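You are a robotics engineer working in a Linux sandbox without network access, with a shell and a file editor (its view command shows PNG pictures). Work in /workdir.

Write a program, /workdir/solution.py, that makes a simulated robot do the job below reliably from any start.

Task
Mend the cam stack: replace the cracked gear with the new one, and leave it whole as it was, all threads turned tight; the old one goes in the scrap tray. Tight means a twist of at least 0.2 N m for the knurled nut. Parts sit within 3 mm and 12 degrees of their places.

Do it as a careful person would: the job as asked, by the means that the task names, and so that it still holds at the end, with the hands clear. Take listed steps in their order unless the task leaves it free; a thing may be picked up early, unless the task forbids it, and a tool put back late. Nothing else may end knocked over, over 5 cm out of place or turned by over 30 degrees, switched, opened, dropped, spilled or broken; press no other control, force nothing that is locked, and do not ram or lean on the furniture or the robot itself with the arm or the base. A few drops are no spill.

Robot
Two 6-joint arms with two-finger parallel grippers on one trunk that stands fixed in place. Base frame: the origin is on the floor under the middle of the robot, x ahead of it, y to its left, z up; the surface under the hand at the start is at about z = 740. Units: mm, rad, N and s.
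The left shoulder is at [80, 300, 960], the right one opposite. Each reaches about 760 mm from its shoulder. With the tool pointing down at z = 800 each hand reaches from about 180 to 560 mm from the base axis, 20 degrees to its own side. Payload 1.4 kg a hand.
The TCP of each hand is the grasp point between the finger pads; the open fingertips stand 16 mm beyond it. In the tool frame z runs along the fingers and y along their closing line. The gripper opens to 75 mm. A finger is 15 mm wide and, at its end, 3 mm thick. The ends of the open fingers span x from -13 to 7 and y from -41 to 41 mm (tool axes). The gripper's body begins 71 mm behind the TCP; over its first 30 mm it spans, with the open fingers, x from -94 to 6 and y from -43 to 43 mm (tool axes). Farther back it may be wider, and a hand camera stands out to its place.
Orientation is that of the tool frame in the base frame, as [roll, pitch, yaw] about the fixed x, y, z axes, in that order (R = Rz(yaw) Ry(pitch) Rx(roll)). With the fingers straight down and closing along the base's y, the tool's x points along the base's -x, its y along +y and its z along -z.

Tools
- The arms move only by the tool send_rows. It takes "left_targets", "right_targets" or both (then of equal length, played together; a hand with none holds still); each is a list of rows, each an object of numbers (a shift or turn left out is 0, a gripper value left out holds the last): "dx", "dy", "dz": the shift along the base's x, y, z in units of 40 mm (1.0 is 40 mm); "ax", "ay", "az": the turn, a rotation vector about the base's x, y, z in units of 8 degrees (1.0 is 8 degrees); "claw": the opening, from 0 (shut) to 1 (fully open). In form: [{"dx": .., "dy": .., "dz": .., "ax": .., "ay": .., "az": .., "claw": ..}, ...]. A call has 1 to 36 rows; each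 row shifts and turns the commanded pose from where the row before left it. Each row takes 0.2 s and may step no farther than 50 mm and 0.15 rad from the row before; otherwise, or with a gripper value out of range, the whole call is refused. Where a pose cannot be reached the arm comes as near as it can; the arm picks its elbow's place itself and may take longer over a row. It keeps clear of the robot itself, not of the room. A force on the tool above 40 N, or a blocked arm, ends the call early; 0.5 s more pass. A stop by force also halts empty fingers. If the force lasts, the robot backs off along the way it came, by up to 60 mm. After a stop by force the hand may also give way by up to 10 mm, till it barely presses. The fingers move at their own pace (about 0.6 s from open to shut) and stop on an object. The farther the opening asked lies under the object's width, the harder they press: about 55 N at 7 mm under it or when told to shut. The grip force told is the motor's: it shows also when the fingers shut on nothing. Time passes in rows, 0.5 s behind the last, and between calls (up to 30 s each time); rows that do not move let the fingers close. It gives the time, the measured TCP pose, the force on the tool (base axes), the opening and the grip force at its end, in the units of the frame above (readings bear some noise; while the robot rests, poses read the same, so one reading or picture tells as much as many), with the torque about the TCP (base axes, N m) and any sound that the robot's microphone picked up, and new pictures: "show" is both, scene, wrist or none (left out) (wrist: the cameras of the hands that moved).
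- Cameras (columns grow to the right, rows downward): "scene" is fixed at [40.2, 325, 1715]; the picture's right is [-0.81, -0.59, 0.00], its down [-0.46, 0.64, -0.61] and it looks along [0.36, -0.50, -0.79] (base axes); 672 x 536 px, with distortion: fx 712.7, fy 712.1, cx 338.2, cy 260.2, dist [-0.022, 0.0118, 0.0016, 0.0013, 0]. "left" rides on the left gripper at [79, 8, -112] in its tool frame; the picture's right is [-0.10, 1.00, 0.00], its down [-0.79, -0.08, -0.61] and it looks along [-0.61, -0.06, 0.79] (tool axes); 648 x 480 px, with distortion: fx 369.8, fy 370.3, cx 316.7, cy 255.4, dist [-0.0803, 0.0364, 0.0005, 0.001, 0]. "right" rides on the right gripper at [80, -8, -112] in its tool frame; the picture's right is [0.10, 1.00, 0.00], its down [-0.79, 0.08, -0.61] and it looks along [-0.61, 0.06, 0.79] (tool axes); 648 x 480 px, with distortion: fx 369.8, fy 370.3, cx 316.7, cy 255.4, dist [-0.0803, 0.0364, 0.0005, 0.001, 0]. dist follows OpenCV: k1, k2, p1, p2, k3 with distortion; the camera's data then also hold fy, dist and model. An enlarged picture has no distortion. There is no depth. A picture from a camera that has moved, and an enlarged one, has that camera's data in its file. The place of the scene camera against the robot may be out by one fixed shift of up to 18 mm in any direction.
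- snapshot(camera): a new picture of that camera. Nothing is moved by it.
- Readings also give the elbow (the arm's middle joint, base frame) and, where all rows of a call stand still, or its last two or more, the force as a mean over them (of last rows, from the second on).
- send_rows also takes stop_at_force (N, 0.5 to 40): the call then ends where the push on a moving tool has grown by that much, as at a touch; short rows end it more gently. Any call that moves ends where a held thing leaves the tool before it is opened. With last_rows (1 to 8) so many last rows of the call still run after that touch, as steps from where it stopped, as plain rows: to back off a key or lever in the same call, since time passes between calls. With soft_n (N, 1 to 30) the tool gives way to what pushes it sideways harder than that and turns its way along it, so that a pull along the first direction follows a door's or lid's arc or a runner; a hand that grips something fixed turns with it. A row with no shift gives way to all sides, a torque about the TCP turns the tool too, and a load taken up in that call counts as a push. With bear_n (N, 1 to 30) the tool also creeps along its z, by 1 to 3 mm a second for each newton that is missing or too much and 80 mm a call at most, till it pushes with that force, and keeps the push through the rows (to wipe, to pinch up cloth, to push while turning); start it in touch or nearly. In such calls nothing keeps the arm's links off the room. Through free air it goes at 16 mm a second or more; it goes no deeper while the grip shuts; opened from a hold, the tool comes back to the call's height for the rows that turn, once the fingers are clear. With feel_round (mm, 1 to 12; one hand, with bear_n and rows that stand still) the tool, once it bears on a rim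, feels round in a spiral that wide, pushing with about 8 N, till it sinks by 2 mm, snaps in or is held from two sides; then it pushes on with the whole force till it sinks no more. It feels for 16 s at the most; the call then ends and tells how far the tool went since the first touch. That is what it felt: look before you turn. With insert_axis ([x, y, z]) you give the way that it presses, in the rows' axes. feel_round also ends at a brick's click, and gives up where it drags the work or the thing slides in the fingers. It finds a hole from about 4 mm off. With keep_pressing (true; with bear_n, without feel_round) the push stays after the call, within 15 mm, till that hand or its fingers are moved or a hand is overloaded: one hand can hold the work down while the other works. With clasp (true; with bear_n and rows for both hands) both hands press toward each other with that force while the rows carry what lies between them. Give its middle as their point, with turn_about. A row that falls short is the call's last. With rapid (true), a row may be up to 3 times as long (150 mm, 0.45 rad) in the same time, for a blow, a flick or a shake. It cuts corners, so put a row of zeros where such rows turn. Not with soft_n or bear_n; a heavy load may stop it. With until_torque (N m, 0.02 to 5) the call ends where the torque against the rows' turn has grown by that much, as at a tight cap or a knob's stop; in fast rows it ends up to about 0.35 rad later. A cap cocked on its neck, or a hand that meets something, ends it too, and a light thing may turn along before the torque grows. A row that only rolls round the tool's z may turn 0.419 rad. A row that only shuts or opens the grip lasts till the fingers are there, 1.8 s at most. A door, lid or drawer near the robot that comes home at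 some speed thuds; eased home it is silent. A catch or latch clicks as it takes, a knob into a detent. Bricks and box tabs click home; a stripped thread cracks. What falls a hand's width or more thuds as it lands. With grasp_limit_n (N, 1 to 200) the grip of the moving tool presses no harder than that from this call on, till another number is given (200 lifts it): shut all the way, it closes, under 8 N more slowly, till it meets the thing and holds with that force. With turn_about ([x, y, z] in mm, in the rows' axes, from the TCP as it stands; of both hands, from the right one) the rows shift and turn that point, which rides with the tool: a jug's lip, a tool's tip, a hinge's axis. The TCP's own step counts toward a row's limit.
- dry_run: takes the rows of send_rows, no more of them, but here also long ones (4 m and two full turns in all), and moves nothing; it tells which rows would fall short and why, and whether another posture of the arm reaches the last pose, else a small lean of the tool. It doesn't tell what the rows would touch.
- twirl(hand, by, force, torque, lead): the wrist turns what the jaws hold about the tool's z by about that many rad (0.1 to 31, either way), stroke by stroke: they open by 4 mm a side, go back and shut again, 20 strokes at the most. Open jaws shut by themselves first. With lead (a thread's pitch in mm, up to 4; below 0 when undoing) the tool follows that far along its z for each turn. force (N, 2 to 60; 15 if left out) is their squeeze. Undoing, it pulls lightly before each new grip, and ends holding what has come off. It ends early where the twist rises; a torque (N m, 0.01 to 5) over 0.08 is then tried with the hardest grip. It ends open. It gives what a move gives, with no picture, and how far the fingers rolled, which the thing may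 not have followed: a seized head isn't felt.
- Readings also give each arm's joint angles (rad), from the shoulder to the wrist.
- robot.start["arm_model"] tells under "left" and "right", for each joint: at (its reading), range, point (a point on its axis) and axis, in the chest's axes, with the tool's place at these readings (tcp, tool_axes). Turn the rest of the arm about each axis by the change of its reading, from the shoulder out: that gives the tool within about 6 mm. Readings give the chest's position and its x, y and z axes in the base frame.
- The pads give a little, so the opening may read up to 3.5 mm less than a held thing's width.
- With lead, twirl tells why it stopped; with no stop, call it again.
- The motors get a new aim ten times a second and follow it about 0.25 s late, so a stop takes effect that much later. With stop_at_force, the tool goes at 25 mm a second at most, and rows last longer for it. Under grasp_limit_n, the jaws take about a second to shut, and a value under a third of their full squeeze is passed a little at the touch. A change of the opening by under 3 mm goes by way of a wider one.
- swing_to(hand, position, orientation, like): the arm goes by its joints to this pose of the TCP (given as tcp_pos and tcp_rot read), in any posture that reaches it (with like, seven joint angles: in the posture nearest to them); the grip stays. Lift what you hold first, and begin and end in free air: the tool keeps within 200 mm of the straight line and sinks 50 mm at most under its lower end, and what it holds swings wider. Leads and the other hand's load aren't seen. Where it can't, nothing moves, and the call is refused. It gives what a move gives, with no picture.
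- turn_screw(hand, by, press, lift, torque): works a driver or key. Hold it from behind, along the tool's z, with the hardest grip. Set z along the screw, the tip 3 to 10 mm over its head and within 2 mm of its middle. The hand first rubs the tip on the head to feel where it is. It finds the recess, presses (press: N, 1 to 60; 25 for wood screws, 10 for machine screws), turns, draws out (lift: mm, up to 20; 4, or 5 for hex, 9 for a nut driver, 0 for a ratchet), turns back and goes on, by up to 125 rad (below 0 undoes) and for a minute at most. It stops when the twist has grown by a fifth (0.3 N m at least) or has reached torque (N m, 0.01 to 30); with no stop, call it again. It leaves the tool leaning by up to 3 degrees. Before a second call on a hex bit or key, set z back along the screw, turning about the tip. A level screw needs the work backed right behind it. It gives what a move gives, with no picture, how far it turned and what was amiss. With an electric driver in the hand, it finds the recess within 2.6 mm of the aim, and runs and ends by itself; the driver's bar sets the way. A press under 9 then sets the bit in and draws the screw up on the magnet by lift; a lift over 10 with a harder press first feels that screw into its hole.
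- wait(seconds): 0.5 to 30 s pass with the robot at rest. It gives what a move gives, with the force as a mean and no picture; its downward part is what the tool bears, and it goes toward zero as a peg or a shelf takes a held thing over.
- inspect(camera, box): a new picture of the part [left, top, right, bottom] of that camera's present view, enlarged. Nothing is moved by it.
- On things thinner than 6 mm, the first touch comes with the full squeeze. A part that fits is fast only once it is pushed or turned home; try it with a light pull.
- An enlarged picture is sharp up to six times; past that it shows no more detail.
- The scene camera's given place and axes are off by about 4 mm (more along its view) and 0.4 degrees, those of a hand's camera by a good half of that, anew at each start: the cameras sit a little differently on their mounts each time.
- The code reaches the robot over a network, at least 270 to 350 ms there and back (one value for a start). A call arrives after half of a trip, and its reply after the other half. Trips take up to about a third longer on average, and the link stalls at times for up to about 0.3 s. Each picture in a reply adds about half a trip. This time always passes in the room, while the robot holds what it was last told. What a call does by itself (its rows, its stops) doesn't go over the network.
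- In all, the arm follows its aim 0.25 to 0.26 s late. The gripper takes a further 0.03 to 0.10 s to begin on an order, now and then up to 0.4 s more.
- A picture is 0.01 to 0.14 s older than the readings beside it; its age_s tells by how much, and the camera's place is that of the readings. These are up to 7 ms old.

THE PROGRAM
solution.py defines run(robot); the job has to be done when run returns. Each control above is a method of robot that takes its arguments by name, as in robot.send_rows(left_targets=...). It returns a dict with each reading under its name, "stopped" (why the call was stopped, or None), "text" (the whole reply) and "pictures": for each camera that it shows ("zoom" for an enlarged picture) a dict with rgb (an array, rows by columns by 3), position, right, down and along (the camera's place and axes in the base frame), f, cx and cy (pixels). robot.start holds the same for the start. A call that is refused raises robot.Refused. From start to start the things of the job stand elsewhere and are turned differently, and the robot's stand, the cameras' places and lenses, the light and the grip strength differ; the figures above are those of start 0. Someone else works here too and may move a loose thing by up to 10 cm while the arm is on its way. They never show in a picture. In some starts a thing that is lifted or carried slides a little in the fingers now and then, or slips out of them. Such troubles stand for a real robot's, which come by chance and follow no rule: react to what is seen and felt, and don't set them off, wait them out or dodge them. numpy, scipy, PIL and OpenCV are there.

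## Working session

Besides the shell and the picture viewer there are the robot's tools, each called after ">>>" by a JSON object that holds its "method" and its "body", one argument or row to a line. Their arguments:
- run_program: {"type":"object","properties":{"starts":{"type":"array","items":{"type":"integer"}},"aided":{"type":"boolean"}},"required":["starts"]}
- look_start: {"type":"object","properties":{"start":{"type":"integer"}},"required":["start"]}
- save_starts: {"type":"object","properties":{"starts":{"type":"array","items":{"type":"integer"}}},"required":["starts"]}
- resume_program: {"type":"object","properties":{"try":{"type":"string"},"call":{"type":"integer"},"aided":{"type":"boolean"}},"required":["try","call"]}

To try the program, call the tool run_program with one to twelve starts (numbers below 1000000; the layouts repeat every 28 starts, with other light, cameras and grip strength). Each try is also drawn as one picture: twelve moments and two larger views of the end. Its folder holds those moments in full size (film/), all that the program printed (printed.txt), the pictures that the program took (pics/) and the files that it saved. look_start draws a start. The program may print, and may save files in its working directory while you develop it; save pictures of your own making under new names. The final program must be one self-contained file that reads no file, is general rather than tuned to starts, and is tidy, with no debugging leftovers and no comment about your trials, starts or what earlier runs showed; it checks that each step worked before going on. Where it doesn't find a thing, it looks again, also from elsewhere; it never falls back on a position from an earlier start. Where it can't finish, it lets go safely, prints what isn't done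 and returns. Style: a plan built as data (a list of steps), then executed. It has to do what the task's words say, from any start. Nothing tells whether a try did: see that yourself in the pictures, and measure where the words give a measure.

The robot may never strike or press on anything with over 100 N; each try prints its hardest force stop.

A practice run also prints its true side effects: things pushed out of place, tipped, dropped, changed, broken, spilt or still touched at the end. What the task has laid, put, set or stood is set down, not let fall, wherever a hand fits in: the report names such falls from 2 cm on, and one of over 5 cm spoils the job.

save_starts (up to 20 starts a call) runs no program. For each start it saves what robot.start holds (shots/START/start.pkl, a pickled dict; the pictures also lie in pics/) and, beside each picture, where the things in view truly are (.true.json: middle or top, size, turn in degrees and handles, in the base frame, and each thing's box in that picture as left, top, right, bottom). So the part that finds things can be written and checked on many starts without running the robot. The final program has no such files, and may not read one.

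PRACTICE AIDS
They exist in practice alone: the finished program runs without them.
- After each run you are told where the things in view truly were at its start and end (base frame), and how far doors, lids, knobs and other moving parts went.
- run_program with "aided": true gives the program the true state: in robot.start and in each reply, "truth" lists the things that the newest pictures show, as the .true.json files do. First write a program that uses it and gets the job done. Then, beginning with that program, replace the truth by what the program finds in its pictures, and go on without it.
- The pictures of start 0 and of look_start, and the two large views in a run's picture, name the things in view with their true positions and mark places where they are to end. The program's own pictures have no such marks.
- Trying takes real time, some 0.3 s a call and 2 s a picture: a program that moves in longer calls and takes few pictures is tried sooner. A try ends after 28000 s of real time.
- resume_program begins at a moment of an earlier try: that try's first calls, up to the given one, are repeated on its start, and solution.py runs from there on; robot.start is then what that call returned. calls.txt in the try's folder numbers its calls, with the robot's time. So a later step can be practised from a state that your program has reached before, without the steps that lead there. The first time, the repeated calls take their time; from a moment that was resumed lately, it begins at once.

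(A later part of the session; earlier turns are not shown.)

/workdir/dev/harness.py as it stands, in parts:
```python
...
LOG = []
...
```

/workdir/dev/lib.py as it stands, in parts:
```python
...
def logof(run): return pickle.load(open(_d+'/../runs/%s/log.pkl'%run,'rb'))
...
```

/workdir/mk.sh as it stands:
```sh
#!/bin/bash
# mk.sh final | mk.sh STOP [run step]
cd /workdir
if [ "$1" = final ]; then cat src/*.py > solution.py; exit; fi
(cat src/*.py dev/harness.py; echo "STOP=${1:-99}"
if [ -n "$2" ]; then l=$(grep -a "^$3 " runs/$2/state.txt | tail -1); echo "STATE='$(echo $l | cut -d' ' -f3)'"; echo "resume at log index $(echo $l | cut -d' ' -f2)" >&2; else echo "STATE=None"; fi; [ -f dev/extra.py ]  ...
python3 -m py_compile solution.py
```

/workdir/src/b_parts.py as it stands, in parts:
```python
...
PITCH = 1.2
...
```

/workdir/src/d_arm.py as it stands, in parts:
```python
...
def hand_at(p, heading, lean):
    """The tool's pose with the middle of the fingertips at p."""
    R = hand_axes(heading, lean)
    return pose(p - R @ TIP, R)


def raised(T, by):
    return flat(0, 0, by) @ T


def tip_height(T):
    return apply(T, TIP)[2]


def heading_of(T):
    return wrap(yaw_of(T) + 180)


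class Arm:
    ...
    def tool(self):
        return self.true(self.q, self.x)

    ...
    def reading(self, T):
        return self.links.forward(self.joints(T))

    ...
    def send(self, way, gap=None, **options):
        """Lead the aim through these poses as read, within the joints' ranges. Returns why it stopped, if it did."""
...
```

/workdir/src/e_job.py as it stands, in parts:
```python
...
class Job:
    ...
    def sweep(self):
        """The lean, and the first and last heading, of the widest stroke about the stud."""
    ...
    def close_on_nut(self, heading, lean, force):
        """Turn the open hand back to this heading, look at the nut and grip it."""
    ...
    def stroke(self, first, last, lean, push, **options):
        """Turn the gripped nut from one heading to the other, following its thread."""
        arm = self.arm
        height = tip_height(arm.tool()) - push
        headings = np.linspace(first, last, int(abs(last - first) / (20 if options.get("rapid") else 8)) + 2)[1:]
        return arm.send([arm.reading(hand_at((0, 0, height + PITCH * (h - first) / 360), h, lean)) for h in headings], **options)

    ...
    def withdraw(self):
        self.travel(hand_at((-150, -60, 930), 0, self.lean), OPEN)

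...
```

```bash
cd /workdir && paste <(grep -a "^P" runs/015_start0/out.txt | sed 's/\[\]//') <(grep -a "^P" runs/015_start5/out.txt| sed 's/\[\]//') | head -75
```

```text
P cmd 20 h 20.0 Mz 0.01 grip 55 nut -90.0 plate -90.0 cam -90.0 	P cmd 20 h 19.9 Mz -0.02 grip 58 nut -90.0 plate -90.0 cam -90.0 
P cmd 22 h 20.6 Mz -0.08 grip 55 nut -89.0 plate -90.0 cam -90.0 	P cmd 22 h 20.7 Mz -0.15 grip 58 nut -89.0 plate -90.0 cam -90.0 
P cmd 24 h 22.3 Mz -0.10 grip 55 nut -88.0 plate -90.0 cam -90.0 	P cmd 24 h 22.4 Mz -0.10 grip 58 nut -87.0 plate -90.0 cam -90.0 
P cmd 26 h 24.5 Mz -0.14 grip 55 nut -86.0 plate -90.0 cam -90.0 	P cmd 26 h 24.3 Mz -0.18 grip 58 nut -85.0 plate -90.0 cam -90.0 
P cmd 28 h 26.1 Mz -0.19 grip 55 nut -84.0 plate -90.0 cam -90.0 	P cmd 28 h 26.4 Mz -0.26 grip 58 nut -83.0 plate -90.0 cam -90.0 
P cmd 30 h 28.1 Mz -0.17 grip 55 nut -82.0 plate -89.0 cam -90.0 	P cmd 30 h 28.1 Mz -0.10 grip 58 nut -82.0 plate -89.0 cam -90.0 
P cmd 32 h 30.2 Mz -0.15 grip 55 nut -80.0 plate -89.0 cam -89.0 	P cmd 32 h 30.1 Mz -0.11 grip 58 nut -80.0 plate -89.0 cam -89.0 
P cmd 34 h 32.3 Mz -0.17 grip 55 nut -78.0 plate -89.0 cam -89.0 	P cmd 34 h 32.2 Mz -0.12 grip 58 nut -78.0 plate -89.0 cam -89.0 
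P cmd 36 h 34.3 Mz -0.11 grip 55 nut -76.0 plate -89.0 cam -89.0 	P cmd 36 h 34.4 Mz -0.13 grip 58 nut -75.0 plate -89.0 cam -89.0 
P cmd 38 h 36.5 Mz -0.16 grip 54 nut -74.0 plate -89.0 cam -89.0 	P cmd 38 h 36.5 Mz -0.12 grip 58 nut -73.0 plate -89.0 cam -89.0 
P cmd 40 h 38.5 Mz -0.18 grip 55 nut -72.0 plate -89.0 cam -89.0 	P cmd 40 h 38.5 Mz -0.11 grip 57 nut -71.0 plate -89.0 cam -89.0 
P cmd 42 h 40.2 Mz -0.16 grip 56 nut -70.0 plate -89.0 cam -89.0 	P cmd 42 h 40.4 Mz -0.09 grip 58 nut -69.0 plate -89.0 cam -89.0 
P cmd 60 h 58.2 Mz -0.12 grip 55 nut -52.0 plate -89.0 cam -89.0 	P cmd 60 h 58.4 Mz -0.22 grip 58 nut -52.0 plate -89.0 cam -89.0 
P cmd 80 h 78.6 Mz -0.21 grip 55 nut -32.0 plate -85.0 cam -86.0 	P cmd 80 h 78.4 Mz -0.12 grip 58 nut -32.0 plate -85.0 cam -86.0 
P cmd 100 h 98.7 Mz -0.08 grip 55 nut -12.0 plate -79.0 cam -80.0 	P cmd 100 h 98.6 Mz -0.17 grip 58 nut -12.0 plate -79.0 cam -81.0 
P cmd 80 h 81.5 Mz 0.23 grip 55 nut -29.0 plate -89.0 cam -90.0 	P cmd 80 h 81.3 Mz 0.18 grip 58 nut -29.0 plate -93.0 cam -94.0 
P cmd 60 h 61.9 Mz 0.13 grip 55 nut -48.0 plate -97.0 cam -98.0 	P cmd 60 h 61.9 Mz 0.12 grip 58 nut -48.0 plate -98.0 cam -99.0 
P cmd 40 h 42.1 Mz 0.15 grip 55 nut -68.0 plate -98.0 cam -99.0 	P cmd 40 h 41.9 Mz 0.15 grip 58 nut -68.0 plate -100.0 cam -100.0 
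P cmd 34 h 36.0 Mz 0.18 grip 55 nut -74.0 plate -99.0 cam -99.0 	P cmd 34 h 35.8 Mz 0.13 grip 58 nut -74.0 plate -100.0 cam -100.0 
P cmd 32 h 34.0 Mz 0.16 grip 55 nut -76.0 plate -100.0 cam -99.0 	P cmd 32 h 34.0 Mz 0.13 grip 58 nut -76.0 plate -101.0 cam -100.0 
P cmd 30 h 31.9 Mz 0.23 grip 55 nut -78.0 plate -100.0 cam -99.0 	P cmd 30 h 32.0 Mz 0.21 grip 58 nut -78.0 plate -101.0 cam -100.0 
P cmd 28 h 29.9 Mz 0.17 grip 54 nut -80.0 plate -101.0 cam -100.0 	P cmd 28 h 30.0 Mz 0.15 grip 58 nut -80.0 plate -102.0 cam -100.0 
P cmd 26 h 27.8 Mz 0.19 grip 56 nut -82.0 plate -102.0 cam -100.0 	P cmd 26 h 27.7 Mz 0.22 grip 58 nut -82.0 plate -103.0 cam -101.0 
P cmd 24 h 26.0 Mz 0.19 grip 55 nut -84.0 plate -102.0 cam -100.0 	P cmd 24 h 26.0 Mz 0.19 grip 58 nut -84.0 plate -104.0 cam -101.0 
P cmd 22 h 23.9 Mz 0.15 grip 55 nut -86.0 plate -103.0 cam -100.0 	P cmd 22 h 24.0 Mz 0.16 grip 58 nut -86.0 plate -104.0 cam -102.0 
P cmd 20 h 21.8 Mz 0.18 grip 55 nut -88.0 plate -103.0 cam -101.0 	P cmd 20 h 21.8 Mz 0.16 grip 58 nut -88.0 plate -105.0 cam -102.0 
P cmd 18 h 19.7 Mz 0.19 grip 55 nut -90.0 plate -104.0 cam -101.0 	P cmd 18 h 19.8 Mz 0.18 grip 58 nut -90.0 plate -105.0 cam -102.0 
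P cmd 16 h 17.8 Mz 0.19 grip 56 nut -92.0 plate -104.0 cam -101.0 	P cmd 16 h 17.9 Mz 0.21 grip 59 nut -92.0 plate -106.0 cam -102.0 
P cmd 14 h 15.9 Mz 0.17 grip 55 nut -94.0 plate -105.0 cam -101.0 	P cmd 14 h 16.0 Mz 0.16 grip 58 nut -94.0 plate -107.0 cam -102.0 
P cmd 12 h 14.0 Mz 0.20 grip 55 nut -96.0 plate -106.0 cam -101.0 	P cmd 12 h 13.8 Mz 0.19 grip 58 nut -96.0 plate -107.0 cam -103.0 
P cmd 10 h 12.1 Mz 0.15 grip 55 nut -97.0 plate -106.0 cam -102.0 	P cmd 10 h 11.9 Mz 0.13 grip 58 nut -98.0 plate -108.0 cam -103.0 
P cmd 8 h 10.1 Mz 0.17 grip 55 nut -99.0 plate -107.0 cam -102.0 	P cmd 8 h 9.9 Mz 0.17 grip 58 nut -100.0 plate -108.0 cam -103.0 
P cmd 6 h 8.0 Mz 0.19 grip 55 nut -101.0 plate -108.0 cam -102.0 	P cmd 6 h 8.2 Mz 0.18 grip 58 nut -101.0 plate -109.0 cam -103.0 
P cmd 4 h 6.0 Mz 0.22 grip 55 nut -103.0 plate -108.0 cam -103.0 	P cmd 4 h 6.3 Mz 0.20 grip 58 nut -103.0 plate -110.0 cam -104.0 
P cmd 2 h 3.9 Mz 0.20 grip 55 nut -106.0 plate -109.0 cam -103.0 	P cmd 2 h 4.1 Mz 0.22 grip 58 nut -105.0 plate -111.0 cam -104.0 
P cmd 0 h 2.0 Mz 0.15 grip 55 nut -107.0 plate -110.0 cam -103.0 	P cmd 0 h 2.0 Mz 0.18 grip 58 nut -107.0 plate -111.0 cam -104.0 
P cmd -2 h -0.1 Mz 0.18 grip 55 nut -110.0 plate -111.0 cam -103.0 	P cmd -2 h -0.1 Mz 0.16 grip 58 nut -110.0 plate -112.0 cam -104.0 
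P cmd -4 h -2.2 Mz 0.22 grip 55 nut -112.0 plate -111.0 cam -103.0 	P cmd -4 h -2.2 Mz 0.20 grip 58 nut -112.0 plate -112.0 cam -104.0 
P cmd -6 h -4.1 Mz 0.18 grip 55 nut -113.0 plate -112.0 cam -104.0 	P cmd -6 h -4.1 Mz 0.17 grip 58 nut -113.0 plate -113.0 cam -104.0 
P cmd -8 h -5.9 Mz 0.17 grip 55 nut -115.0 plate -112.0 cam -104.0 	P cmd -8 h -6.2 Mz 0.19 grip 58 nut -115.0 plate -113.0 cam -105.0 
P cmd -10 h -8.0 Mz 0.19 grip 55 nut -117.0 plate -113.0 cam -104.0 	P cmd -10 h -8.1 Mz 0.15 grip 58 nut -117.0 plate -114.0 cam -105.0 
P cmd -12 h -10.0 Mz 0.24 grip 56 nut -119.0 plate -114.0 cam -104.0 	P cmd -12 h -9.9 Mz 0.17 grip 58 nut -119.0 plate -115.0 cam -105.0 
P cmd -14 h -11.7 Mz 0.20 grip 55 nut -121.0 plate -114.0 cam -104.0 	P cmd -14 h -12.0 Mz 0.21 grip 58 nut -121.0 plate -115.0 cam -105.0 
P cmd -16 h -13.9 Mz 0.24 grip 54 nut -123.0 plate -115.0 cam -105.0 	P cmd -16 h -13.7 Mz 0.22 grip 58 nut -123.0 plate -116.0 cam -105.0 
P cmd -18 h -15.9 Mz 0.23 grip 55 nut -125.0 plate -116.0 cam -105.0 	P cmd -18 h -15.8 Mz 0.22 grip 58 nut -125.0 plate -116.0 cam -105.0 
P cmd -20 h -17.8 Mz 0.21 grip 55 nut -127.0 plate -116.0 cam -105.0 	P cmd -20 h -17.8 Mz 0.18 grip 58 nut -127.0 plate -117.0 cam -105.0 
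P cmd -22 h -19.9 Mz 0.20 grip 55 nut -129.0 plate -117.0 cam -105.0 	P cmd -22 h -19.8 Mz 0.18 grip 58 nut -129.0 plate -118.0 cam -105.0 
P cmd -24 h -21.9 Mz 0.15 grip 55 nut -131.0 plate -117.0 cam -105.0 	P cmd -24 h -21.7 Mz 0.19 grip 58 nut -131.0 plate -118.0 cam -105.0 
P cmd -26 h -24.0 Mz 0.20 grip 55 nut -133.0 plate -118.0 cam -105.0 	P cmd -26 h -23.8 Mz 0.18 grip 58 nut -133.0 plate -119.0 cam -105.0 
P cmd -28 h -25.9 Mz 0.20 grip 55 nut -135.0 plate -119.0 cam -105.0 	P cmd -28 h -26.2 Mz 0.16 grip 58 nut -135.0 plate -119.0 cam -105.0 
P cmd -30 h -27.9 Mz 0.22 grip 55 nut -137.0 plate -119.0 cam -105.0 	P cmd -30 h -28.0 Mz 0.20 grip 58 nut -137.0 plate -120.0 cam -105.0 
P cmd -35 h -32.8 Mz 0.24 grip 55 nut -142.0 plate -120.0 cam -106.0 	P cmd -35 h -32.7 Mz 0.24 grip 58 nut -141.0 plate -121.0 cam -106.0 
P cmd -40 h -37.6 Mz 0.25 grip 56 nut -147.0 plate -121.0 cam -106.0 	P cmd -40 h -37.4 Mz 0.23 grip 58 nut -146.0 plate -122.0 cam -106.0 
P cmd -45 h -42.6 Mz 0.23 grip 55 nut -151.0 plate -123.0 cam -106.0 	P cmd -45 h -42.5 Mz 0.16 grip 58 nut -151.0 plate -123.0 cam -106.0 
P cmd -50 h -47.4 Mz 0.22 grip 55 nut -156.0 plate -124.0 cam -106.0 	P cmd -50 h -47.3 Mz 0.26 grip 58 nut -156.0 plate -124.0 cam -106.0 
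P cmd -55 h -52.7 Mz 0.34 grip 55 nut -161.0 plate -125.0 cam -106.0 	P cmd -55 h -52.5 Mz 0.29 grip 57 nut -161.0 plate -126.0 cam -106.0 
P cmd -60 h -57.3 Mz 0.29 grip 55 nut -166.0 plate -126.0 cam -106.0 	P cmd -60 h -57.2 Mz 0.27 grip 58 nut -165.0 plate -127.0 cam -106.0 
P cmd -65 h -62.5 Mz 0.25 grip 55 nut -171.0 plate -128.0 cam -106.0 	P cmd -65 h -62.1 Mz 0.27 grip 58 nut -170.0 plate -129.0 cam -106.0 
P cmd -70 h -67.7 Mz 0.26 grip 55 nut -176.0 plate -129.0 cam -106.0 	P cmd -70 h -67.8 Mz 0.27 grip 58 nut -176.0 plate -130.0 cam -106.0 
P cmd -75 h -72.6 Mz 0.30 grip 56 nut 179.0 plate -130.0 cam -107.0 	P cmd -75 h -72.5 Mz 0.20 grip 58 nut 179.0 plate -131.0 cam -106.0 
P cmd -80 h -77.5 Mz 0.32 grip 56 nut 174.0 plate -131.0 cam -107.0 	P cmd -80 h -77.2 Mz 0.29 grip 57 nut 175.0 plate -132.0 cam -107.0 
P cmd -85 h -81.3 Mz 0.61 grip 55 nut 171.0 plate -132.0 cam -106.0 	P cmd -85 h -82.8 Mz 0.32 grip 58 nut 170.0 plate -134.0 cam -107.0 
P cmd -88 h -83.6 Mz 0.68 grip 56 nut 171.0 plate -132.0 cam -106.0 	P cmd -88 h -86.1 Mz 0.24 grip 58 nut 166.0 plate -135.0 cam -107.0 
P cmd -86 h -83.6 Mz 0.37 grip 55 nut 171.0 plate -131.0 cam -105.0 	P cmd -86 h -86.1 Mz 0.06 grip 58 nut 166.0 plate -134.0 cam -106.0 
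P cmd -84 h -83.6 Mz 0.08 grip 54 nut 171.0 plate -131.0 cam -105.0 	P cmd -84 h -85.0 Mz -0.03 grip 58 nut 167.0 plate -133.0 cam -105.0 
P cmd -82 h -82.8 Mz -0.04 grip 55 nut 172.0 plate -131.0 cam -105.0 	P cmd -82 h -83.1 Mz -0.17 grip 59 nut 169.0 plate -132.0 cam -104.0 
P cmd -80 h -81.2 Mz -0.15 grip 54 nut 173.0 plate -130.0 cam -104.0 	P cmd -80 h -81.6 Mz -0.09 grip 58 nut 171.0 plate -132.0 cam -104.0 
P cmd -78 h -79.7 Mz -0.15 grip 55 nut 175.0 plate -129.0 cam -104.0 	P cmd -78 h -79.7 Mz -0.14 grip 58 nut 172.0 plate -131.0 cam -104.0 
P cmd -76 h -77.7 Mz -0.20 grip 55 nut 177.0 plate -128.0 cam -103.0 	P cmd -76 h -77.4 Mz -0.26 grip 58 nut 175.0 plate -129.0 cam -103.0 
P cmd -74 h -75.6 Mz -0.14 grip 55 nut 179.0 plate -127.0 cam -103.0 	P cmd -74 h -75.6 Mz -0.21 grip 58 nut 176.0 plate -128.0 cam -103.0 
P cmd -72 h -73.7 Mz -0.18 grip 55 nut -179.0 plate -126.0 cam -103.0 	P cmd -72 h -73.6 Mz -0.16 grip 58 nut 178.0 plate -128.0 cam -103.0 
P cmd -70 h -71.7 Mz -0.19 grip 55 nut -177.0 plate -125.0 cam -102.0 	P cmd -70 h -71.5 Mz -0.21 grip 59 nut -180.0 plate -126.0 cam -102.0 
P cmd -68 h -69.7 Mz -0.20 grip 55 nut -175.0 plate -124.0 cam -102.0 	P cmd -68 h -69.5 Mz -0.22 grip 58 nut -178.0 plate -126.0 cam -102.0 
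P cmd -66 h -67.8 Mz -0.21 grip 54 nut -174.0 plate -123.0 cam -101.0 	P cmd -66 h -67.6 Mz -0.20 grip 58 nut -176.0 plate -125.0 cam -102.0 
P cmd -64 h -65.7 Mz -0.19 grip 55 nut -172.0 plate -122.0 cam -101.0 	P cmd -64 h -65.7 Mz -0.21 grip 57 nut -174.0 plate -124.0 cam -101.0 
```

```bash
cd /workdir && cat > t21.py <<'E'
import sys; sys.path.insert(0,'dev')
from lib import *
L=logof(sys.argv[1]); last=None
for k,e in enumerate(L):
    if k<int(sys.argv[2]) or k>int(sys.argv[3]): continue
    t=e['r'].get('truth')
    if t:
        xs=[x for x in sorted(t,key=lambda x:-x['centre'][2] if 'centre' in x else 0) if x['name'] in('knurled nut','pressure plate','pattern cam')][:3]
        s=' | '.join('%s c%.0f %s t%s'%(x['name'].split()[-1],x['centre'][2],x['foot_top_z'],x['tilt']) for x in xs)
        if s!=last: print(k,xs[0]['yaw'],s)
        last=s
E
python3 t21.py 014_start0 300 490 | cut -c1-260; echo; python3 t21.py 015_start0 0 490;echo; python3 t21.py 012_start0 0 80; python3 - <<'E'
import sys; sys.path.insert(0,'/workdir/dev')
from lib import *
L=logof('015_start0')
for k in range(76,86): print(k,L[k]['r']['right_joint angles'],L[k]['r']['right_ft_force'],L[k]['r']['right_torque'],L[k]['r']['right_finger_gap'],L[k]['r'].get("right joints allow a turn about the tool's z of"))
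print(L[0]['r']['arm_model']['right']['range'])
E
```

```text
300 -176.0 nut c885 [877.0, 893.0] t1 | plate c854 [850.0, 858.0] t0 | cam c845 [840.0, 850.0] t0
303 -176.0 nut c876 [868.0, 884.0] t1 | plate c854 [850.0, 858.0] t0 | cam c845 [840.0, 850.0] t0
304 -176.0 nut c872 [865.0, 880.0] t0 | plate c854 [850.0, 858.0] t0 | cam c845 [840.0, 850.0] t0
314 -40.0 nut c871 [864.0, 879.0] t0 | plate c854 [850.0, 858.0] t0 | cam c845 [840.0, 850.0] t0
320 96.0 nut c871 [863.0, 878.0] t0 | plate c854 [850.0, 858.0] t0 | cam c845 [840.0, 850.0] t0
325 -128.0 nut c870 [862.0, 877.0] t0 | plate c854 [850.0, 858.0] t0 | cam c845 [840.0, 850.0] t0
331 8.0 nut c869 [862.0, 877.0] t0 | plate c854 [850.0, 858.0] t0 | cam c845 [840.0, 850.0] t0
337 144.0 nut c868 [861.0, 876.0] t0 | plate c854 [850.0, 858.0] t0 | cam c845 [840.0, 850.0] t0
342 -80.0 nut c868 [860.0, 875.0] t0 | plate c854 [850.0, 858.0] t0 | cam c845 [840.0, 850.0] t0
347 55.0 nut c867 [859.0, 874.0] t0 | plate c854 [850.0, 858.0] t0 | cam c845 [840.0, 850.0] t0
352 -169.0 nut c866 [859.0, 874.0] t0 | plate c854 [850.0, 858.0] t0 | cam c845 [840.0, 850.0] t0
358 -35.0 nut c865 [858.0, 873.0] t0 | plate c854 [850.0, 858.0] t0 | cam c845 [840.0, 850.0] t0
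399 -172.0 nut c865 [857.0, 872.0] t0 | plate c854 [849.0, 858.0] t0 | cam c845 [839.0, 850.0] t0
400 -172.0 nut c865 [857.0, 872.0] t0 | plate c854 [850.0, 858.0] t0 | cam c845 [840.0, 850.0] t0
404 -172.0 nut c865 [857.0, 872.0] t0 | plate c854 [849.0, 858.0] t0 | cam c845 [840.0, 850.0] t0
405 168.0 nut c865 [857.0, 872.0] t0 | plate c853 [849.0, 858.0] t0 | cam c845 [839.0, 850.0] t0
406 167.0 nut c865 [857.0, 872.0] t0 | plate c854 [850.0, 858.0] t0 | cam c845 [840.0, 850.0] t0
410 168.0 nut c865 [857.0, 872.0] t0 | plate c853 [849.0, 858.0] t0 | cam c845 [839.0, 850.0] t0
411 148.0 nut c865 [857.0, 872.0] t0 | plate c853 [849.0, 857.0] t0 | cam c845 [839.0, 850.0] t0
412 148.0 nut c865 [857.0, 872.0] t0 | plate c854 [850.0, 858.0] t0 | cam c845 [840.0, 850.0] t0
416 148.0 nut c865 [857.0, 872.0] t0 | plate c853 [849.0, 857.0] t0 | cam c845 [839.0, 850.0] t0
417 128.0 nut c865 [857.0, 872.0] t0 | plate c853 [849.0, 857.0] t0 | cam c844 [839.0, 850.0] t0
418 128.0 nut c865 [857.0, 872.0] t0 | plate c854 [849.0, 858.0] t0 | cam c845 [840.0, 850.0] t0
422 128.0 nut c865 [857.0, 872.0] t0 | plate c853 [849.0, 857.0] t0 | cam c844 [839.0, 850.0] t0
423 108.0 nut c864 [857.0, 872.0] t0 | plate c853 [849.0, 857.0] t0 | cam c844 [839.0, 850.0] t0
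424 108.0 nut c864 [857.0, 872.0] t0 | plate c854 [849.0, 858.0] t0 | cam c845 [840.0, 850.0] t0
428 109.0 nut c864 [857.0, 872.0] t0 | plate c853 [849.0, 857.0] t0 | cam c844 [839.0, 850.0] t0
430 101.0 nut c864 [857.0, 872.0] t0 | plate c854 [849.0, 858.0] t0 | cam c845 [840.0, 850.0] t0
433 101.0 nut c864 [857.0, 872.0] t0 | plate c853 [849.0, 857.0] t0 | cam c844 [839.0, 850.0] t0
435 101.0 nut c864 [857.0, 872.0] t0 | plate c854 [849.0, 858.0] t0 | cam c845 [840.0, 850.0] t0
439 101.0 nut c864 [857.0, 872.0] t0 | plate c853 [849.0, 857.0] t0 | cam c844 [839.0, 850.0] t0
441 101.0 nut c864 [857.0, 872.0] t0 | plate c854 [849.0, 858.0] t0 | cam c845 [840.0, 850.0] t0
445 101.0 nut c864 [857.0, 872.0] t0 | plate c853 [849.0, 857.0] t0 | cam c844 [839.0, 850.0] t0
446 101.0 nut c864 [857.0, 872.0] t0 | plate c853 [849.0, 857.0] t0 | cam c844 [839.0, 849.0] t0
447 101.0 nut c864 [857.0, 872.0] t0 | plate c854 [849.0, 858.0] t0 | cam c845 [840.0, 850.0] t0
451 101.0 nut c864 [857.0, 872.0] t0 | plate c853 [849.0, 857.0] t0 | cam c844 [839.0, 850.0] t0
453 101.0 nut c864 [857.0, 872.0] t0 | plate c854 [849.0, 858.0] t0 | cam c845 [840.0, 850.0] t0
456 101.0 nut c864 [857.0, 872.0] t0 | plate c853 [849.0, 857.0] t0 | cam c844 [839.0, 850.0] t0
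458 101.0 nut c864 [857.0, 872.0] t0 | plate c854 [849.0, 858.0] t0 | cam c845 [840.0, 850.0] t0
462 101.0 nut c864 [857.0, 872.0] t0 | plate c853 [849.0, 857.0] t0 | cam c844 [839.0, 850.0] t0
464 101.0 nut c864 [857.0, 872.0] t0 | plate c854 [849.0, 858.0] t0 | cam c845 [840.0, 850.0] t0
468 101.0 nut c864 [857.0, 872.0] t0 | plate c853 [849.0, 857.0] t0 | cam c844 [839.0, 850.0] t0
470 101.0 nut c864 [857.0, 872.0] t0 | plate c854 [849.0, 858.0] t0 | cam c845 [840.0, 850.0] t0
474 101.0 nut c864 [857.0, 872.0] t0 | plate c853 [849.0, 857.0] t0 | cam c844 [839.0, 850.0] t0
476 101.0 nut c864 [857.0, 872.0] t0 | plate c854 [849.0, 858.0] t0 | cam c845 [840.0, 850.0] t0
479 101.0 nut c864 [857.0, 872.0] t0 | plate c853 [849.0, 857.0] t0 | cam c844 [839.0, 850.0] t0
481 101.0 nut c864 [857.0, 872.0] t0 | plate c854 [849.0, 858.0] t0 | cam c845 [840.0, 850.0] t0
484 101.0 nut c864 [857.0, 872.0] t0 | plate c853 [849.0, 857.0] t0 | cam c844 [839.0, 850.0] t0
485 101.0 nut c864 [857.0, 872.0] t0 | plate c853 [849.0, 857.0] t0 | cam c844 [839.0, 849.0] t0
486 101.0 nut c864 [857.0, 872.0] t0 | plate c854 [849.0, 858.0] t0 | cam c845 [840.0, 850.0] t0

0 -90.0 nut c865 [857.0, 872.0] t0 | plate c854 [850.0, 858.0] t0 | cam c845 [840.0, 850.0] t0
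19 -90.0 nut c865 [857.0, 872.0] t0 | plate c853 [849.0, 857.0] t0 | cam c845 [840.0, 850.0] t0
30 -72.0 nut c865 [857.0, 872.0] t0 | plate c853 [849.0, 858.0] t0 | cam c845 [840.0, 850.0] t0
31 -70.0 nut c865 [857.0, 872.0] t0 | plate c854 [849.0, 858.0] t0 | cam c845 [840.0, 850.0] t0
32 -52.0 nut c865 [857.0, 872.0] t0 | plate c854 [850.0, 858.0] t0 | cam c845 [840.0, 850.0] t0
37 -68.0 nut c865 [857.0, 872.0] t0 | plate c854 [849.0, 858.0] t0 | cam c845 [840.0, 850.0] t0
39 -76.0 nut c865 [857.0, 872.0] t0 | plate c853 [849.0, 858.0] t0 | cam c845 [840.0, 850.0] t0
40 -78.0 nut c865 [857.0, 872.0] t0 | plate c853 [849.0, 858.0] t0 | cam c845 [839.0, 850.0] t0
55 -107.0 nut c865 [857.0, 872.0] t0 | plate c853 [849.0, 858.0] t0 | cam c844 [839.0, 850.0] t0
58 -113.0 nut c865 [857.0, 872.0] t0 | plate c853 [849.0, 857.0] t0 | cam c844 [839.0, 850.0] t0
71 -142.0 nut c865 [857.0, 872.0] t0 | plate c853 [849.0, 857.0] t0 | cam c844 [839.0, 849.0] t0
73 -151.0 nut c865 [857.0, 872.0] t0 | plate c853 [849.0, 857.0] t0 | cam c844 [839.0, 850.0] t0
74 -156.0 nut c864 [857.0, 872.0] t0 | plate c853 [849.0, 857.0] t0 | cam c844 [839.0, 849.0] t0
101 -159.0 nut c864 [857.0, 872.0] t0 | plate c854 [849.0, 858.0] t0 | cam c845 [840.0, 850.0] t0

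0 -90.0 nut c865 [857.0, 872.0] t0 | plate c854 [850.0, 858.0] t0 | cam c845 [840.0, 850.0] t0
18 -90.0 nut c865 [857.0, 872.0] t0 | plate c853 [849.0, 857.0] t0 | cam c845 [840.0, 850.0] t0
19 -90.0 nut c865 [857.0, 872.0] t0 | plate c854 [850.0, 858.0] t0 | cam c845 [840.0, 850.0] t0
27 -90.0 nut c865 [857.0, 872.0] t0 | plate c853 [849.0, 857.0] t0 | cam c845 [839.0, 850.0] t0
28 133.0 nut c865 [858.0, 873.0] t0 | plate c854 [850.0, 858.0] t0 | cam c845 [840.0, 850.0] t0
33 -2.0 nut c866 [859.0, 874.0] t0 | plate c854 [850.0, 858.0] t0 | cam c845 [840.0, 850.0] t0
38 -137.0 nut c867 [860.0, 875.0] t0 | plate c854 [850.0, 858.0] t0 | cam c845 [840.0, 850.0] t0
43 87.0 nut c868 [860.0, 875.0] t0 | plate c854 [850.0, 858.0] t0 | cam c845 [840.0, 850.0] t0
48 -49.0 nut c869 [861.0, 876.0] t0 | plate c854 [850.0, 858.0] t0 | cam c845 [840.0, 850.0] t0
53 176.0 nut c869 [862.0, 877.0] t0 | plate c854 [850.0, 858.0] t0 | cam c845 [840.0, 850.0] t0
58 39.0 nut c870 [863.0, 878.0] t0 | plate c854 [850.0, 858.0] t0 | cam c845 [840.0, 850.0] t0
63 -96.0 nut c871 [863.0, 878.0] t0 | plate c854 [850.0, 858.0] t0 | cam c845 [840.0, 850.0] t0
67 127.0 nut c872 [864.0, 879.0] t0 | plate c854 [850.0, 858.0] t0 | cam c845 [840.0, 850.0] t0
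74 -8.0 nut c872 [864.0, 880.0] t1 | plate c854 [850.0, 858.0] t0 | cam c845 [840.0, 850.0] t0
75 -8.0 nut c878 [870.0, 886.0] t1 | plate c854 [850.0, 858.0] t0 | cam c845 [840.0, 850.0] t0
76 -8.0 nut c889 [881.0, 897.0] t1 | plate c854 [850.0, 858.0] t0 | cam c845 [840.0, 850.0] t0
77 -177.0 nut c873 [866.0, 881.0] t1 | plate c854 [850.0, 858.0] t0 | cam c845 [840.0, 850.0] t0
78 -78.0 plate c854 [850.0, 858.0] t0 | cam c845 [840.0, 850.0] t0 | cam c835 [830.0, 840.0] t0
76 [0.365, 0.663, 0.0, 1.316, 1.091, 1.696, 1.344] [-0.4, -1.7, 0.6] [0.26, -0.33, 0.29] 24.2 [0.524, -3.491]
77 [0.363, 0.656, 0.0, 1.328, 1.094, 1.698, 1.433] [2.3, -0.3, 2.6] [-0.04, 0.2, 0.25] 24.2 [0.524, -3.665]
78 [0.365, 0.654, 0.0, 1.33, 1.108, 1.7, 1.524] [0.5, -1.8, -0.6] [0.24, -0.34, 0.26] 24.2 [0.349, -3.665]
79 [0.365, 0.654, 0.0, 1.332, 1.122, 1.7, 1.611] [0.0, -1.0, 1.7] [0.18, -0.41, 0.3] 24.2 [0.349, -3.84]
80 [0.365, 0.651, 0.0, 1.337, 1.133, 1.698, 1.698] [0.3, -0.3, 0.6] [0.11, -0.18, 0.32] 24.2 [0.175, -3.84]
81 [0.368, 0.648, 0.0, 1.342, 1.141, 1.698, 1.766] [2.5, -0.5, 0.1] [0.07, -0.08, 0.61] 24.2 [0.175, -4.014]
82 [0.368, 0.644, 0.0, 1.347, 1.141, 1.7, 1.805] [0.3, -1.1, 1.4] [0.16, -0.13, 0.68] 24.1 [0.175, -4.014]
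83 [0.37, 0.642, 0.0, 1.351, 1.14, 1.7, 1.806] [0.3, -0.6, -2.0] [0.04, 0.01, 0.37] 24.1 [0.175, -4.014]
84 [0.37, 0.642, 0.0, 1.353, 1.138, 1.7, 1.803] [-1.6, -1.9, 0.0] [0.01, 0.0, 0.08] 24.1 [0.175, -4.014]
85 [0.368, 0.642, 0.0, 1.351, 1.136, 1.7, 1.791] [-1.8, 0.5, -1.5] [0.08, -0.29, -0.04] 24.1 [0.175, -4.014]
[[-2.58309, 3.01942], [-1.53589, 2.05949], [0.0, 0.0], [0.03491, 3.05433], [-1.53589, 1.53589], [0.03491, 3.10669], [-2.05949, 2.05949]]
```

```bash
cd /workdir && cat > dev/extra.py <<'E'


def probe(job):
    arm, nut = job.arm, job.nut
    lean, last, first = job.sweep()
    def go(h, z):
        arm.send([arm.reading(hand_at((0, 0, z), h, lean))])
        r = LOG[-1]['r']; xs = sorted([x for x in r['truth'] if x['name'] in ('knurled nut', 'pressure plate', 'pattern cam')], key=lambda x: -x['centre'][2])
        lag = heading_of(arm.tool()) - h
        print(' P cmd %.0f lag %.1f Mz %.2f c %s %s yaws %s' % (h, lag, arm.twist, xs[0]['centre'][2], xs[0]['foot_top_z'][0], [int(x['yaw']) for x in xs[:4]]))
        return lag, xs[0]['centre'][2]
    while True:
        job.close_on_nut(first, lean, 12)
        if [x for x in LOG[-1]['r']['truth'] if x['name'] == 'knurled nut'][0]['centre'][2] <= 866: break
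        job.stroke(first, last, lean, 3, rapid=True)
        nut.X = raised(nut.X, PITCH * (heading_of(arm.tool()) - first) / 360)
    done = False
    for _ in range(4):
        job.close_on_nut(first, lean, 200)
        z = tip_height(arm.tool()) - 1; h = first; lag = 0; tested = False
        while h > last + 5 and not done:
            h -= 15 if lag < 1.3 else 6 if lag < 3 else 1.5
            lag, c = go(h, z)
            if lag > 3.2 and not tested:
                tested = True
                for d in (3, 5, 6, 7, 8, 10, 8, 6, 4, 2, 0): go(h + d + lag - 3.2, z)
            done = lag > 6 or c <= 864
        if done: break
    arm.send([], 50)
    job.withdraw()
    for k in range(4):
        arm.robot.wait(seconds=10); r = arm.robot.snapshot(camera='scene')
        print(' P', [int(x['yaw']) for x in sorted([x for x in r['truth'] if x['name'] in ('knurled nut', 'pressure plate', 'pattern cam')], key=lambda x: -x['centre'][2])])
def _plan(job): return [("find the stack", job.survey), ("unscrew", job.unscrew), ("on", job.fit, job.nut), ("probe", probe, job)]
plan = _plan
E
./mk.sh 99
```

```text
(no output)
```

>>> {"method": "run_program", "body": {
  "starts": [0,5,10,3],
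  "aided": true
}}

```text
start 0: the program ran to its end; ended at 415 s after 202 calls; force stops 0; side effects: none; picture: runs/016_start0/film.png
truly, at the start (base frame, mm): new gear middle [368.0, -72.0, 748.0], turned 138.0 degrees; pattern cam middle [464.0, -130.0, 795.0], turned -90.0 degrees; pattern cam middle [464.0, -131.0, 805.0], turned -90.0 degrees; pattern cam middle [464.0, -130.0, 815.0], turned -90.0 degrees; pattern cam middle [464.0, -130.0, 825.0], turned -90.0 degrees; pattern cam middle [464.0, -130.0, 835.0], turned -90.0 degrees; pattern cam middle [464.0, -131.0, 845.0], turned -90.0 degrees; pressure plate middle [464.0, -130.0, 854.0], turned -90.0 degrees; knurled nut middle [464.0, -130.0, 865.0], turned -90.0 degrees; cracked gear middle [464.0, -130.0, 782.0], turned -90.0 degrees; scrap top [488.0, 38.0, 744.0], turned -65.0 degrees; top end bell middle [449.0, 250.0, 764.0], turned -90.0 degrees; thick washer middle [419.0, 143.0, 744.0], turned -90.0 degrees; thick washer middle [474.0, 143.0, 744.0], turned -90.0 degrees; thumb nut middle [549.0, 310.0, 747.0], turned -90.0 degrees; thumb nut middle [549.0, 250.0, 747.0], turned -90.0 degrees
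truly, at the end (base frame, mm): new gear middle [368.0, -72.0, 748.0], turned 138.0 degrees; pattern cam middle [464.0, -131.0, 795.0], turned -92.0 degrees; pattern cam middle [464.0, -132.0, 805.0], turned -92.0 degrees; pattern cam middle [464.0, -130.0, 815.0], turned -94.0 degrees; pattern cam middle [464.0, -131.0, 825.0], turned -105.0 degrees; pattern cam middle [464.0, -131.0, 835.0], turned -105.0 degrees; pattern cam middle [464.0, -131.0, 845.0], turned -105.0 degrees; pressure plate middle [464.0, -130.0, 854.0], turned -117.0 degrees; knurled nut middle [464.0, -130.0, 864.0], turned 106.0 degrees; cracked gear middle [464.0, -130.0, 782.0], turned -91.0 degrees; scrap top [488.0, 38.0, 744.0], turned -65.0 degrees; top end bell middle [449.0, 250.0, 764.0], turned -90.0 degrees; thick washer middle [419.0, 143.0, 744.0], turned -90.0 degrees; scrap tray middle [488.0, 38.0, 751.0], turned -65.0 degrees; thick washer middle [474.0, 143.0, 744.0], turned -90.0 degrees; thumb nut middle [549.0, 310.0, 747.0], turned -90.0 degrees
The cam stack is mended.
END t 414 wall 705

start 5: the program ran to its end; ended at 450 s after 218 calls; force stops 0; side effects: none; picture: runs/016_start5/film.png
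truly, at the start (base frame, mm): new gear middle [316.0, 49.0, 748.0], turned 124.0 degrees; pattern cam middle [464.0, -80.0, 795.0], turned -90.0 degrees; pattern cam middle [464.0, -81.0, 805.0], turned -90.0 degrees; pattern cam middle [464.0, -80.0, 815.0], turned -90.0 degrees; pattern cam middle [464.0, -80.0, 825.0], turned -90.0 degrees; pattern cam middle [464.0, -80.0, 835.0], turned -90.0 degrees; pattern cam middle [464.0, -81.0, 845.0], turned -90.0 degrees; pressure plate middle [464.0, -80.0, 854.0], turned -90.0 degrees; knurled nut middle [464.0, -80.0, 865.0], turned -90.0 degrees; cracked gear middle [464.0, -80.0, 782.0], turned -90.0 degrees; scrap top [532.0, 90.0, 744.0], turned -116.0 degrees; top end bell middle [449.0, 300.0, 764.0], turned -90.0 degrees; thick washer middle [419.0, 193.0, 744.0], turned -90.0 degrees; thick washer middle [474.0, 193.0, 744.0], turned -90.0 degrees; thumb nut middle [549.0, 300.0, 747.0], turned -90.0 degrees; brush cartridge middle [549.0, 240.0, 750.0], turned -90.0 degrees
truly, at the end (base frame, mm): new gear middle [316.0, 49.0, 748.0], turned 124.0 degrees; pattern cam middle [464.0, -81.0, 795.0], turned -92.0 degrees; pattern cam middle [464.0, -82.0, 805.0], turned -93.0 degrees; pattern cam middle [464.0, -80.0, 815.0], turned -94.0 degrees; pattern cam middle [464.0, -81.0, 825.0], turned -105.0 degrees; pattern cam middle [464.0, -81.0, 835.0], turned -105.0 degrees; pattern cam middle [464.0, -81.0, 845.0], turned -105.0 degrees; pressure plate middle [464.0, -80.0, 854.0], turned -121.0 degrees; knurled nut middle [464.0, -80.0, 864.0], turned -136.0 degrees; cracked gear middle [464.0, -80.0, 782.0], turned -91.0 degrees; scrap top [532.0, 90.0, 744.0], turned -116.0 degrees; top end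 bell middle [449.0, 300.0, 764.0], turned -90.0 degrees; thick washer middle [419.0, 193.0, 744.0], turned -90.0 degrees; thick washer middle [474.0, 193.0, 744.0], turned -90.0 degrees; thumb nut middle [549.0, 300.0, 747.0], turned -90.0 degrees; brush cartridge middle [549.0, 240.0, 750.0], turned -90.0 degrees
The cam stack is mended.
END t 450 wall 766

start 10: the program ran to its end; ended at 443 s after 207 calls; force stops 0; side effects: none; picture: runs/016_start10/film.png
truly, at the start (base frame, mm): new gear middle [349.0, -2.0, 748.0], turned -137.0 degrees; pattern cam middle [464.0, -130.0, 795.0], turned -90.0 degrees; pattern cam middle [464.0, -131.0, 805.0], turned -90.0 degrees; pattern cam middle [464.0, -130.0, 815.0], turned -90.0 degrees; pattern cam middle [464.0, -130.0, 825.0], turned -90.0 degrees; pattern cam middle [464.0, -130.0, 835.0], turned -90.0 degrees; pattern cam middle [464.0, -131.0, 845.0], turned -90.0 degrees; pressure plate middle [464.0, -130.0, 854.0], turned -90.0 degrees; knurled nut middle [464.0, -130.0, 865.0], turned -90.0 degrees; cracked gear middle [464.0, -130.0, 782.0], turned -90.0 degrees; scrap top [526.0, 47.0, 744.0], turned -82.0 degrees; top end bell middle [449.0, 250.0, 764.0], turned -90.0 degrees; thick washer middle [419.0, 143.0, 744.0], turned -90.0 degrees; thick washer middle [474.0, 143.0, 744.0], turned -90.0 degrees; thumb nut middle [549.0, 310.0, 747.0], turned -90.0 degrees; thumb nut middle [549.0, 250.0, 747.0], turned -90.0 degrees
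truly, at the end (base frame, mm): new gear middle [349.0, -2.0, 748.0], turned -137.0 degrees; pattern cam middle [464.0, -131.0, 795.0], turned -92.0 degrees; pattern cam middle [464.0, -132.0, 805.0], turned -96.0 degrees; pattern cam middle [464.0, -130.0, 815.0], turned -98.0 degrees; pattern cam middle [464.0, -131.0, 825.0], turned -105.0 degrees; pattern cam middle [464.0, -131.0, 835.0], turned -105.0 degrees; pattern cam middle [464.0, -131.0, 845.0], turned -105.0 degrees; pressure plate middle [464.0, -130.0, 854.0], turned -119.0 degrees; knurled nut middle [464.0, -130.0, 864.0], turned 156.0 degrees; cracked gear middle [464.0, -130.0, 782.0], turned -91.0 degrees; scrap top [526.0, 47.0, 744.0], turned -82.0 degrees; top end bell middle [449.0, 250.0, 764.0], turned -90.0 degrees; thick washer middle [419.0, 143.0, 744.0], turned -90.0 degrees; thick washer middle [474.0, 143.0, 744.0], turned -90.0 degrees; thumb nut middle [549.0, 310.0, 747.0], turned -90.0 degrees; scrap tray middle [526.0, 47.0, 751.0], turned -82.0 degrees
The cam stack is mended.
END t 442 wall 742

start 3: the program ran to its end; ended at 426 s after 209 calls; force stops 0; side effects: none; picture: runs/016_start3/film.png
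truly, at the start (base frame, mm): new gear middle [351.0, -78.0, 748.0], turned 30.0 degrees; pattern cam middle [464.0, -80.0, 795.0], turned -90.0 degrees; pattern cam middle [464.0, -81.0, 805.0], turned -90.0 degrees; pattern cam middle [464.0, -80.0, 815.0], turned -90.0 degrees; pattern cam middle [464.0, -80.0, 825.0], turned -90.0 degrees; pattern cam middle [464.0, -80.0, 835.0], turned -90.0 degrees; pattern cam middle [464.0, -81.0, 845.0], turned -90.0 degrees; pressure plate middle [464.0, -80.0, 854.0], turned -90.0 degrees; knurled nut middle [464.0, -80.0, 865.0], turned -90.0 degrees; cracked gear middle [464.0, -80.0, 782.0], turned -90.0 degrees; scrap top [520.0, 93.0, 744.0], turned 103.0 degrees; top end bell middle [449.0, 300.0, 764.0], turned -90.0 degrees; thick washer middle [419.0, 193.0, 744.0], turned -90.0 degrees; thick washer middle [474.0, 193.0, 744.0], turned -90.0 degrees; thumb nut middle [549.0, 300.0, 747.0], turned -90.0 degrees; brush cartridge middle [549.0, 240.0, 750.0], turned -90.0 degrees
truly, at the end (base frame, mm): new gear middle [351.0, -78.0, 748.0], turned 30.0 degrees; pattern cam middle [464.0, -81.0, 795.0], turned -92.0 degrees; pattern cam middle [464.0, -82.0, 805.0], turned -92.0 degrees; pattern cam middle [464.0, -80.0, 815.0], turned -93.0 degrees; pattern cam middle [464.0, -81.0, 825.0], turned -105.0 degrees; pattern cam middle [464.0, -81.0, 835.0], turned -105.0 degrees; pattern cam middle [464.0, -81.0, 845.0], turned -106.0 degrees; pressure plate middle [464.0, -80.0, 854.0], turned -119.0 degrees; knurled nut middle [464.0, -80.0, 865.0], turned 101.0 degrees; cracked gear middle [464.0, -80.0, 782.0], turned -91.0 degrees; scrap top [520.0, 93.0, 744.0], turned 103.0 degrees; top end bell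 middle [449.0, 300.0, 764.0], turned -90.0 degrees; thick washer middle [419.0, 193.0, 744.0], turned -90.0 degrees; thick washer middle [474.0, 193.0, 744.0], turned -90.0 degrees; scrap tray middle [520.0, 93.0, 751.0], turned 103.0 degrees; thumb nut middle [549.0, 300.0, 747.0], turned -90.0 degrees
The cam stack is mended.
END t 426 wall 716
```

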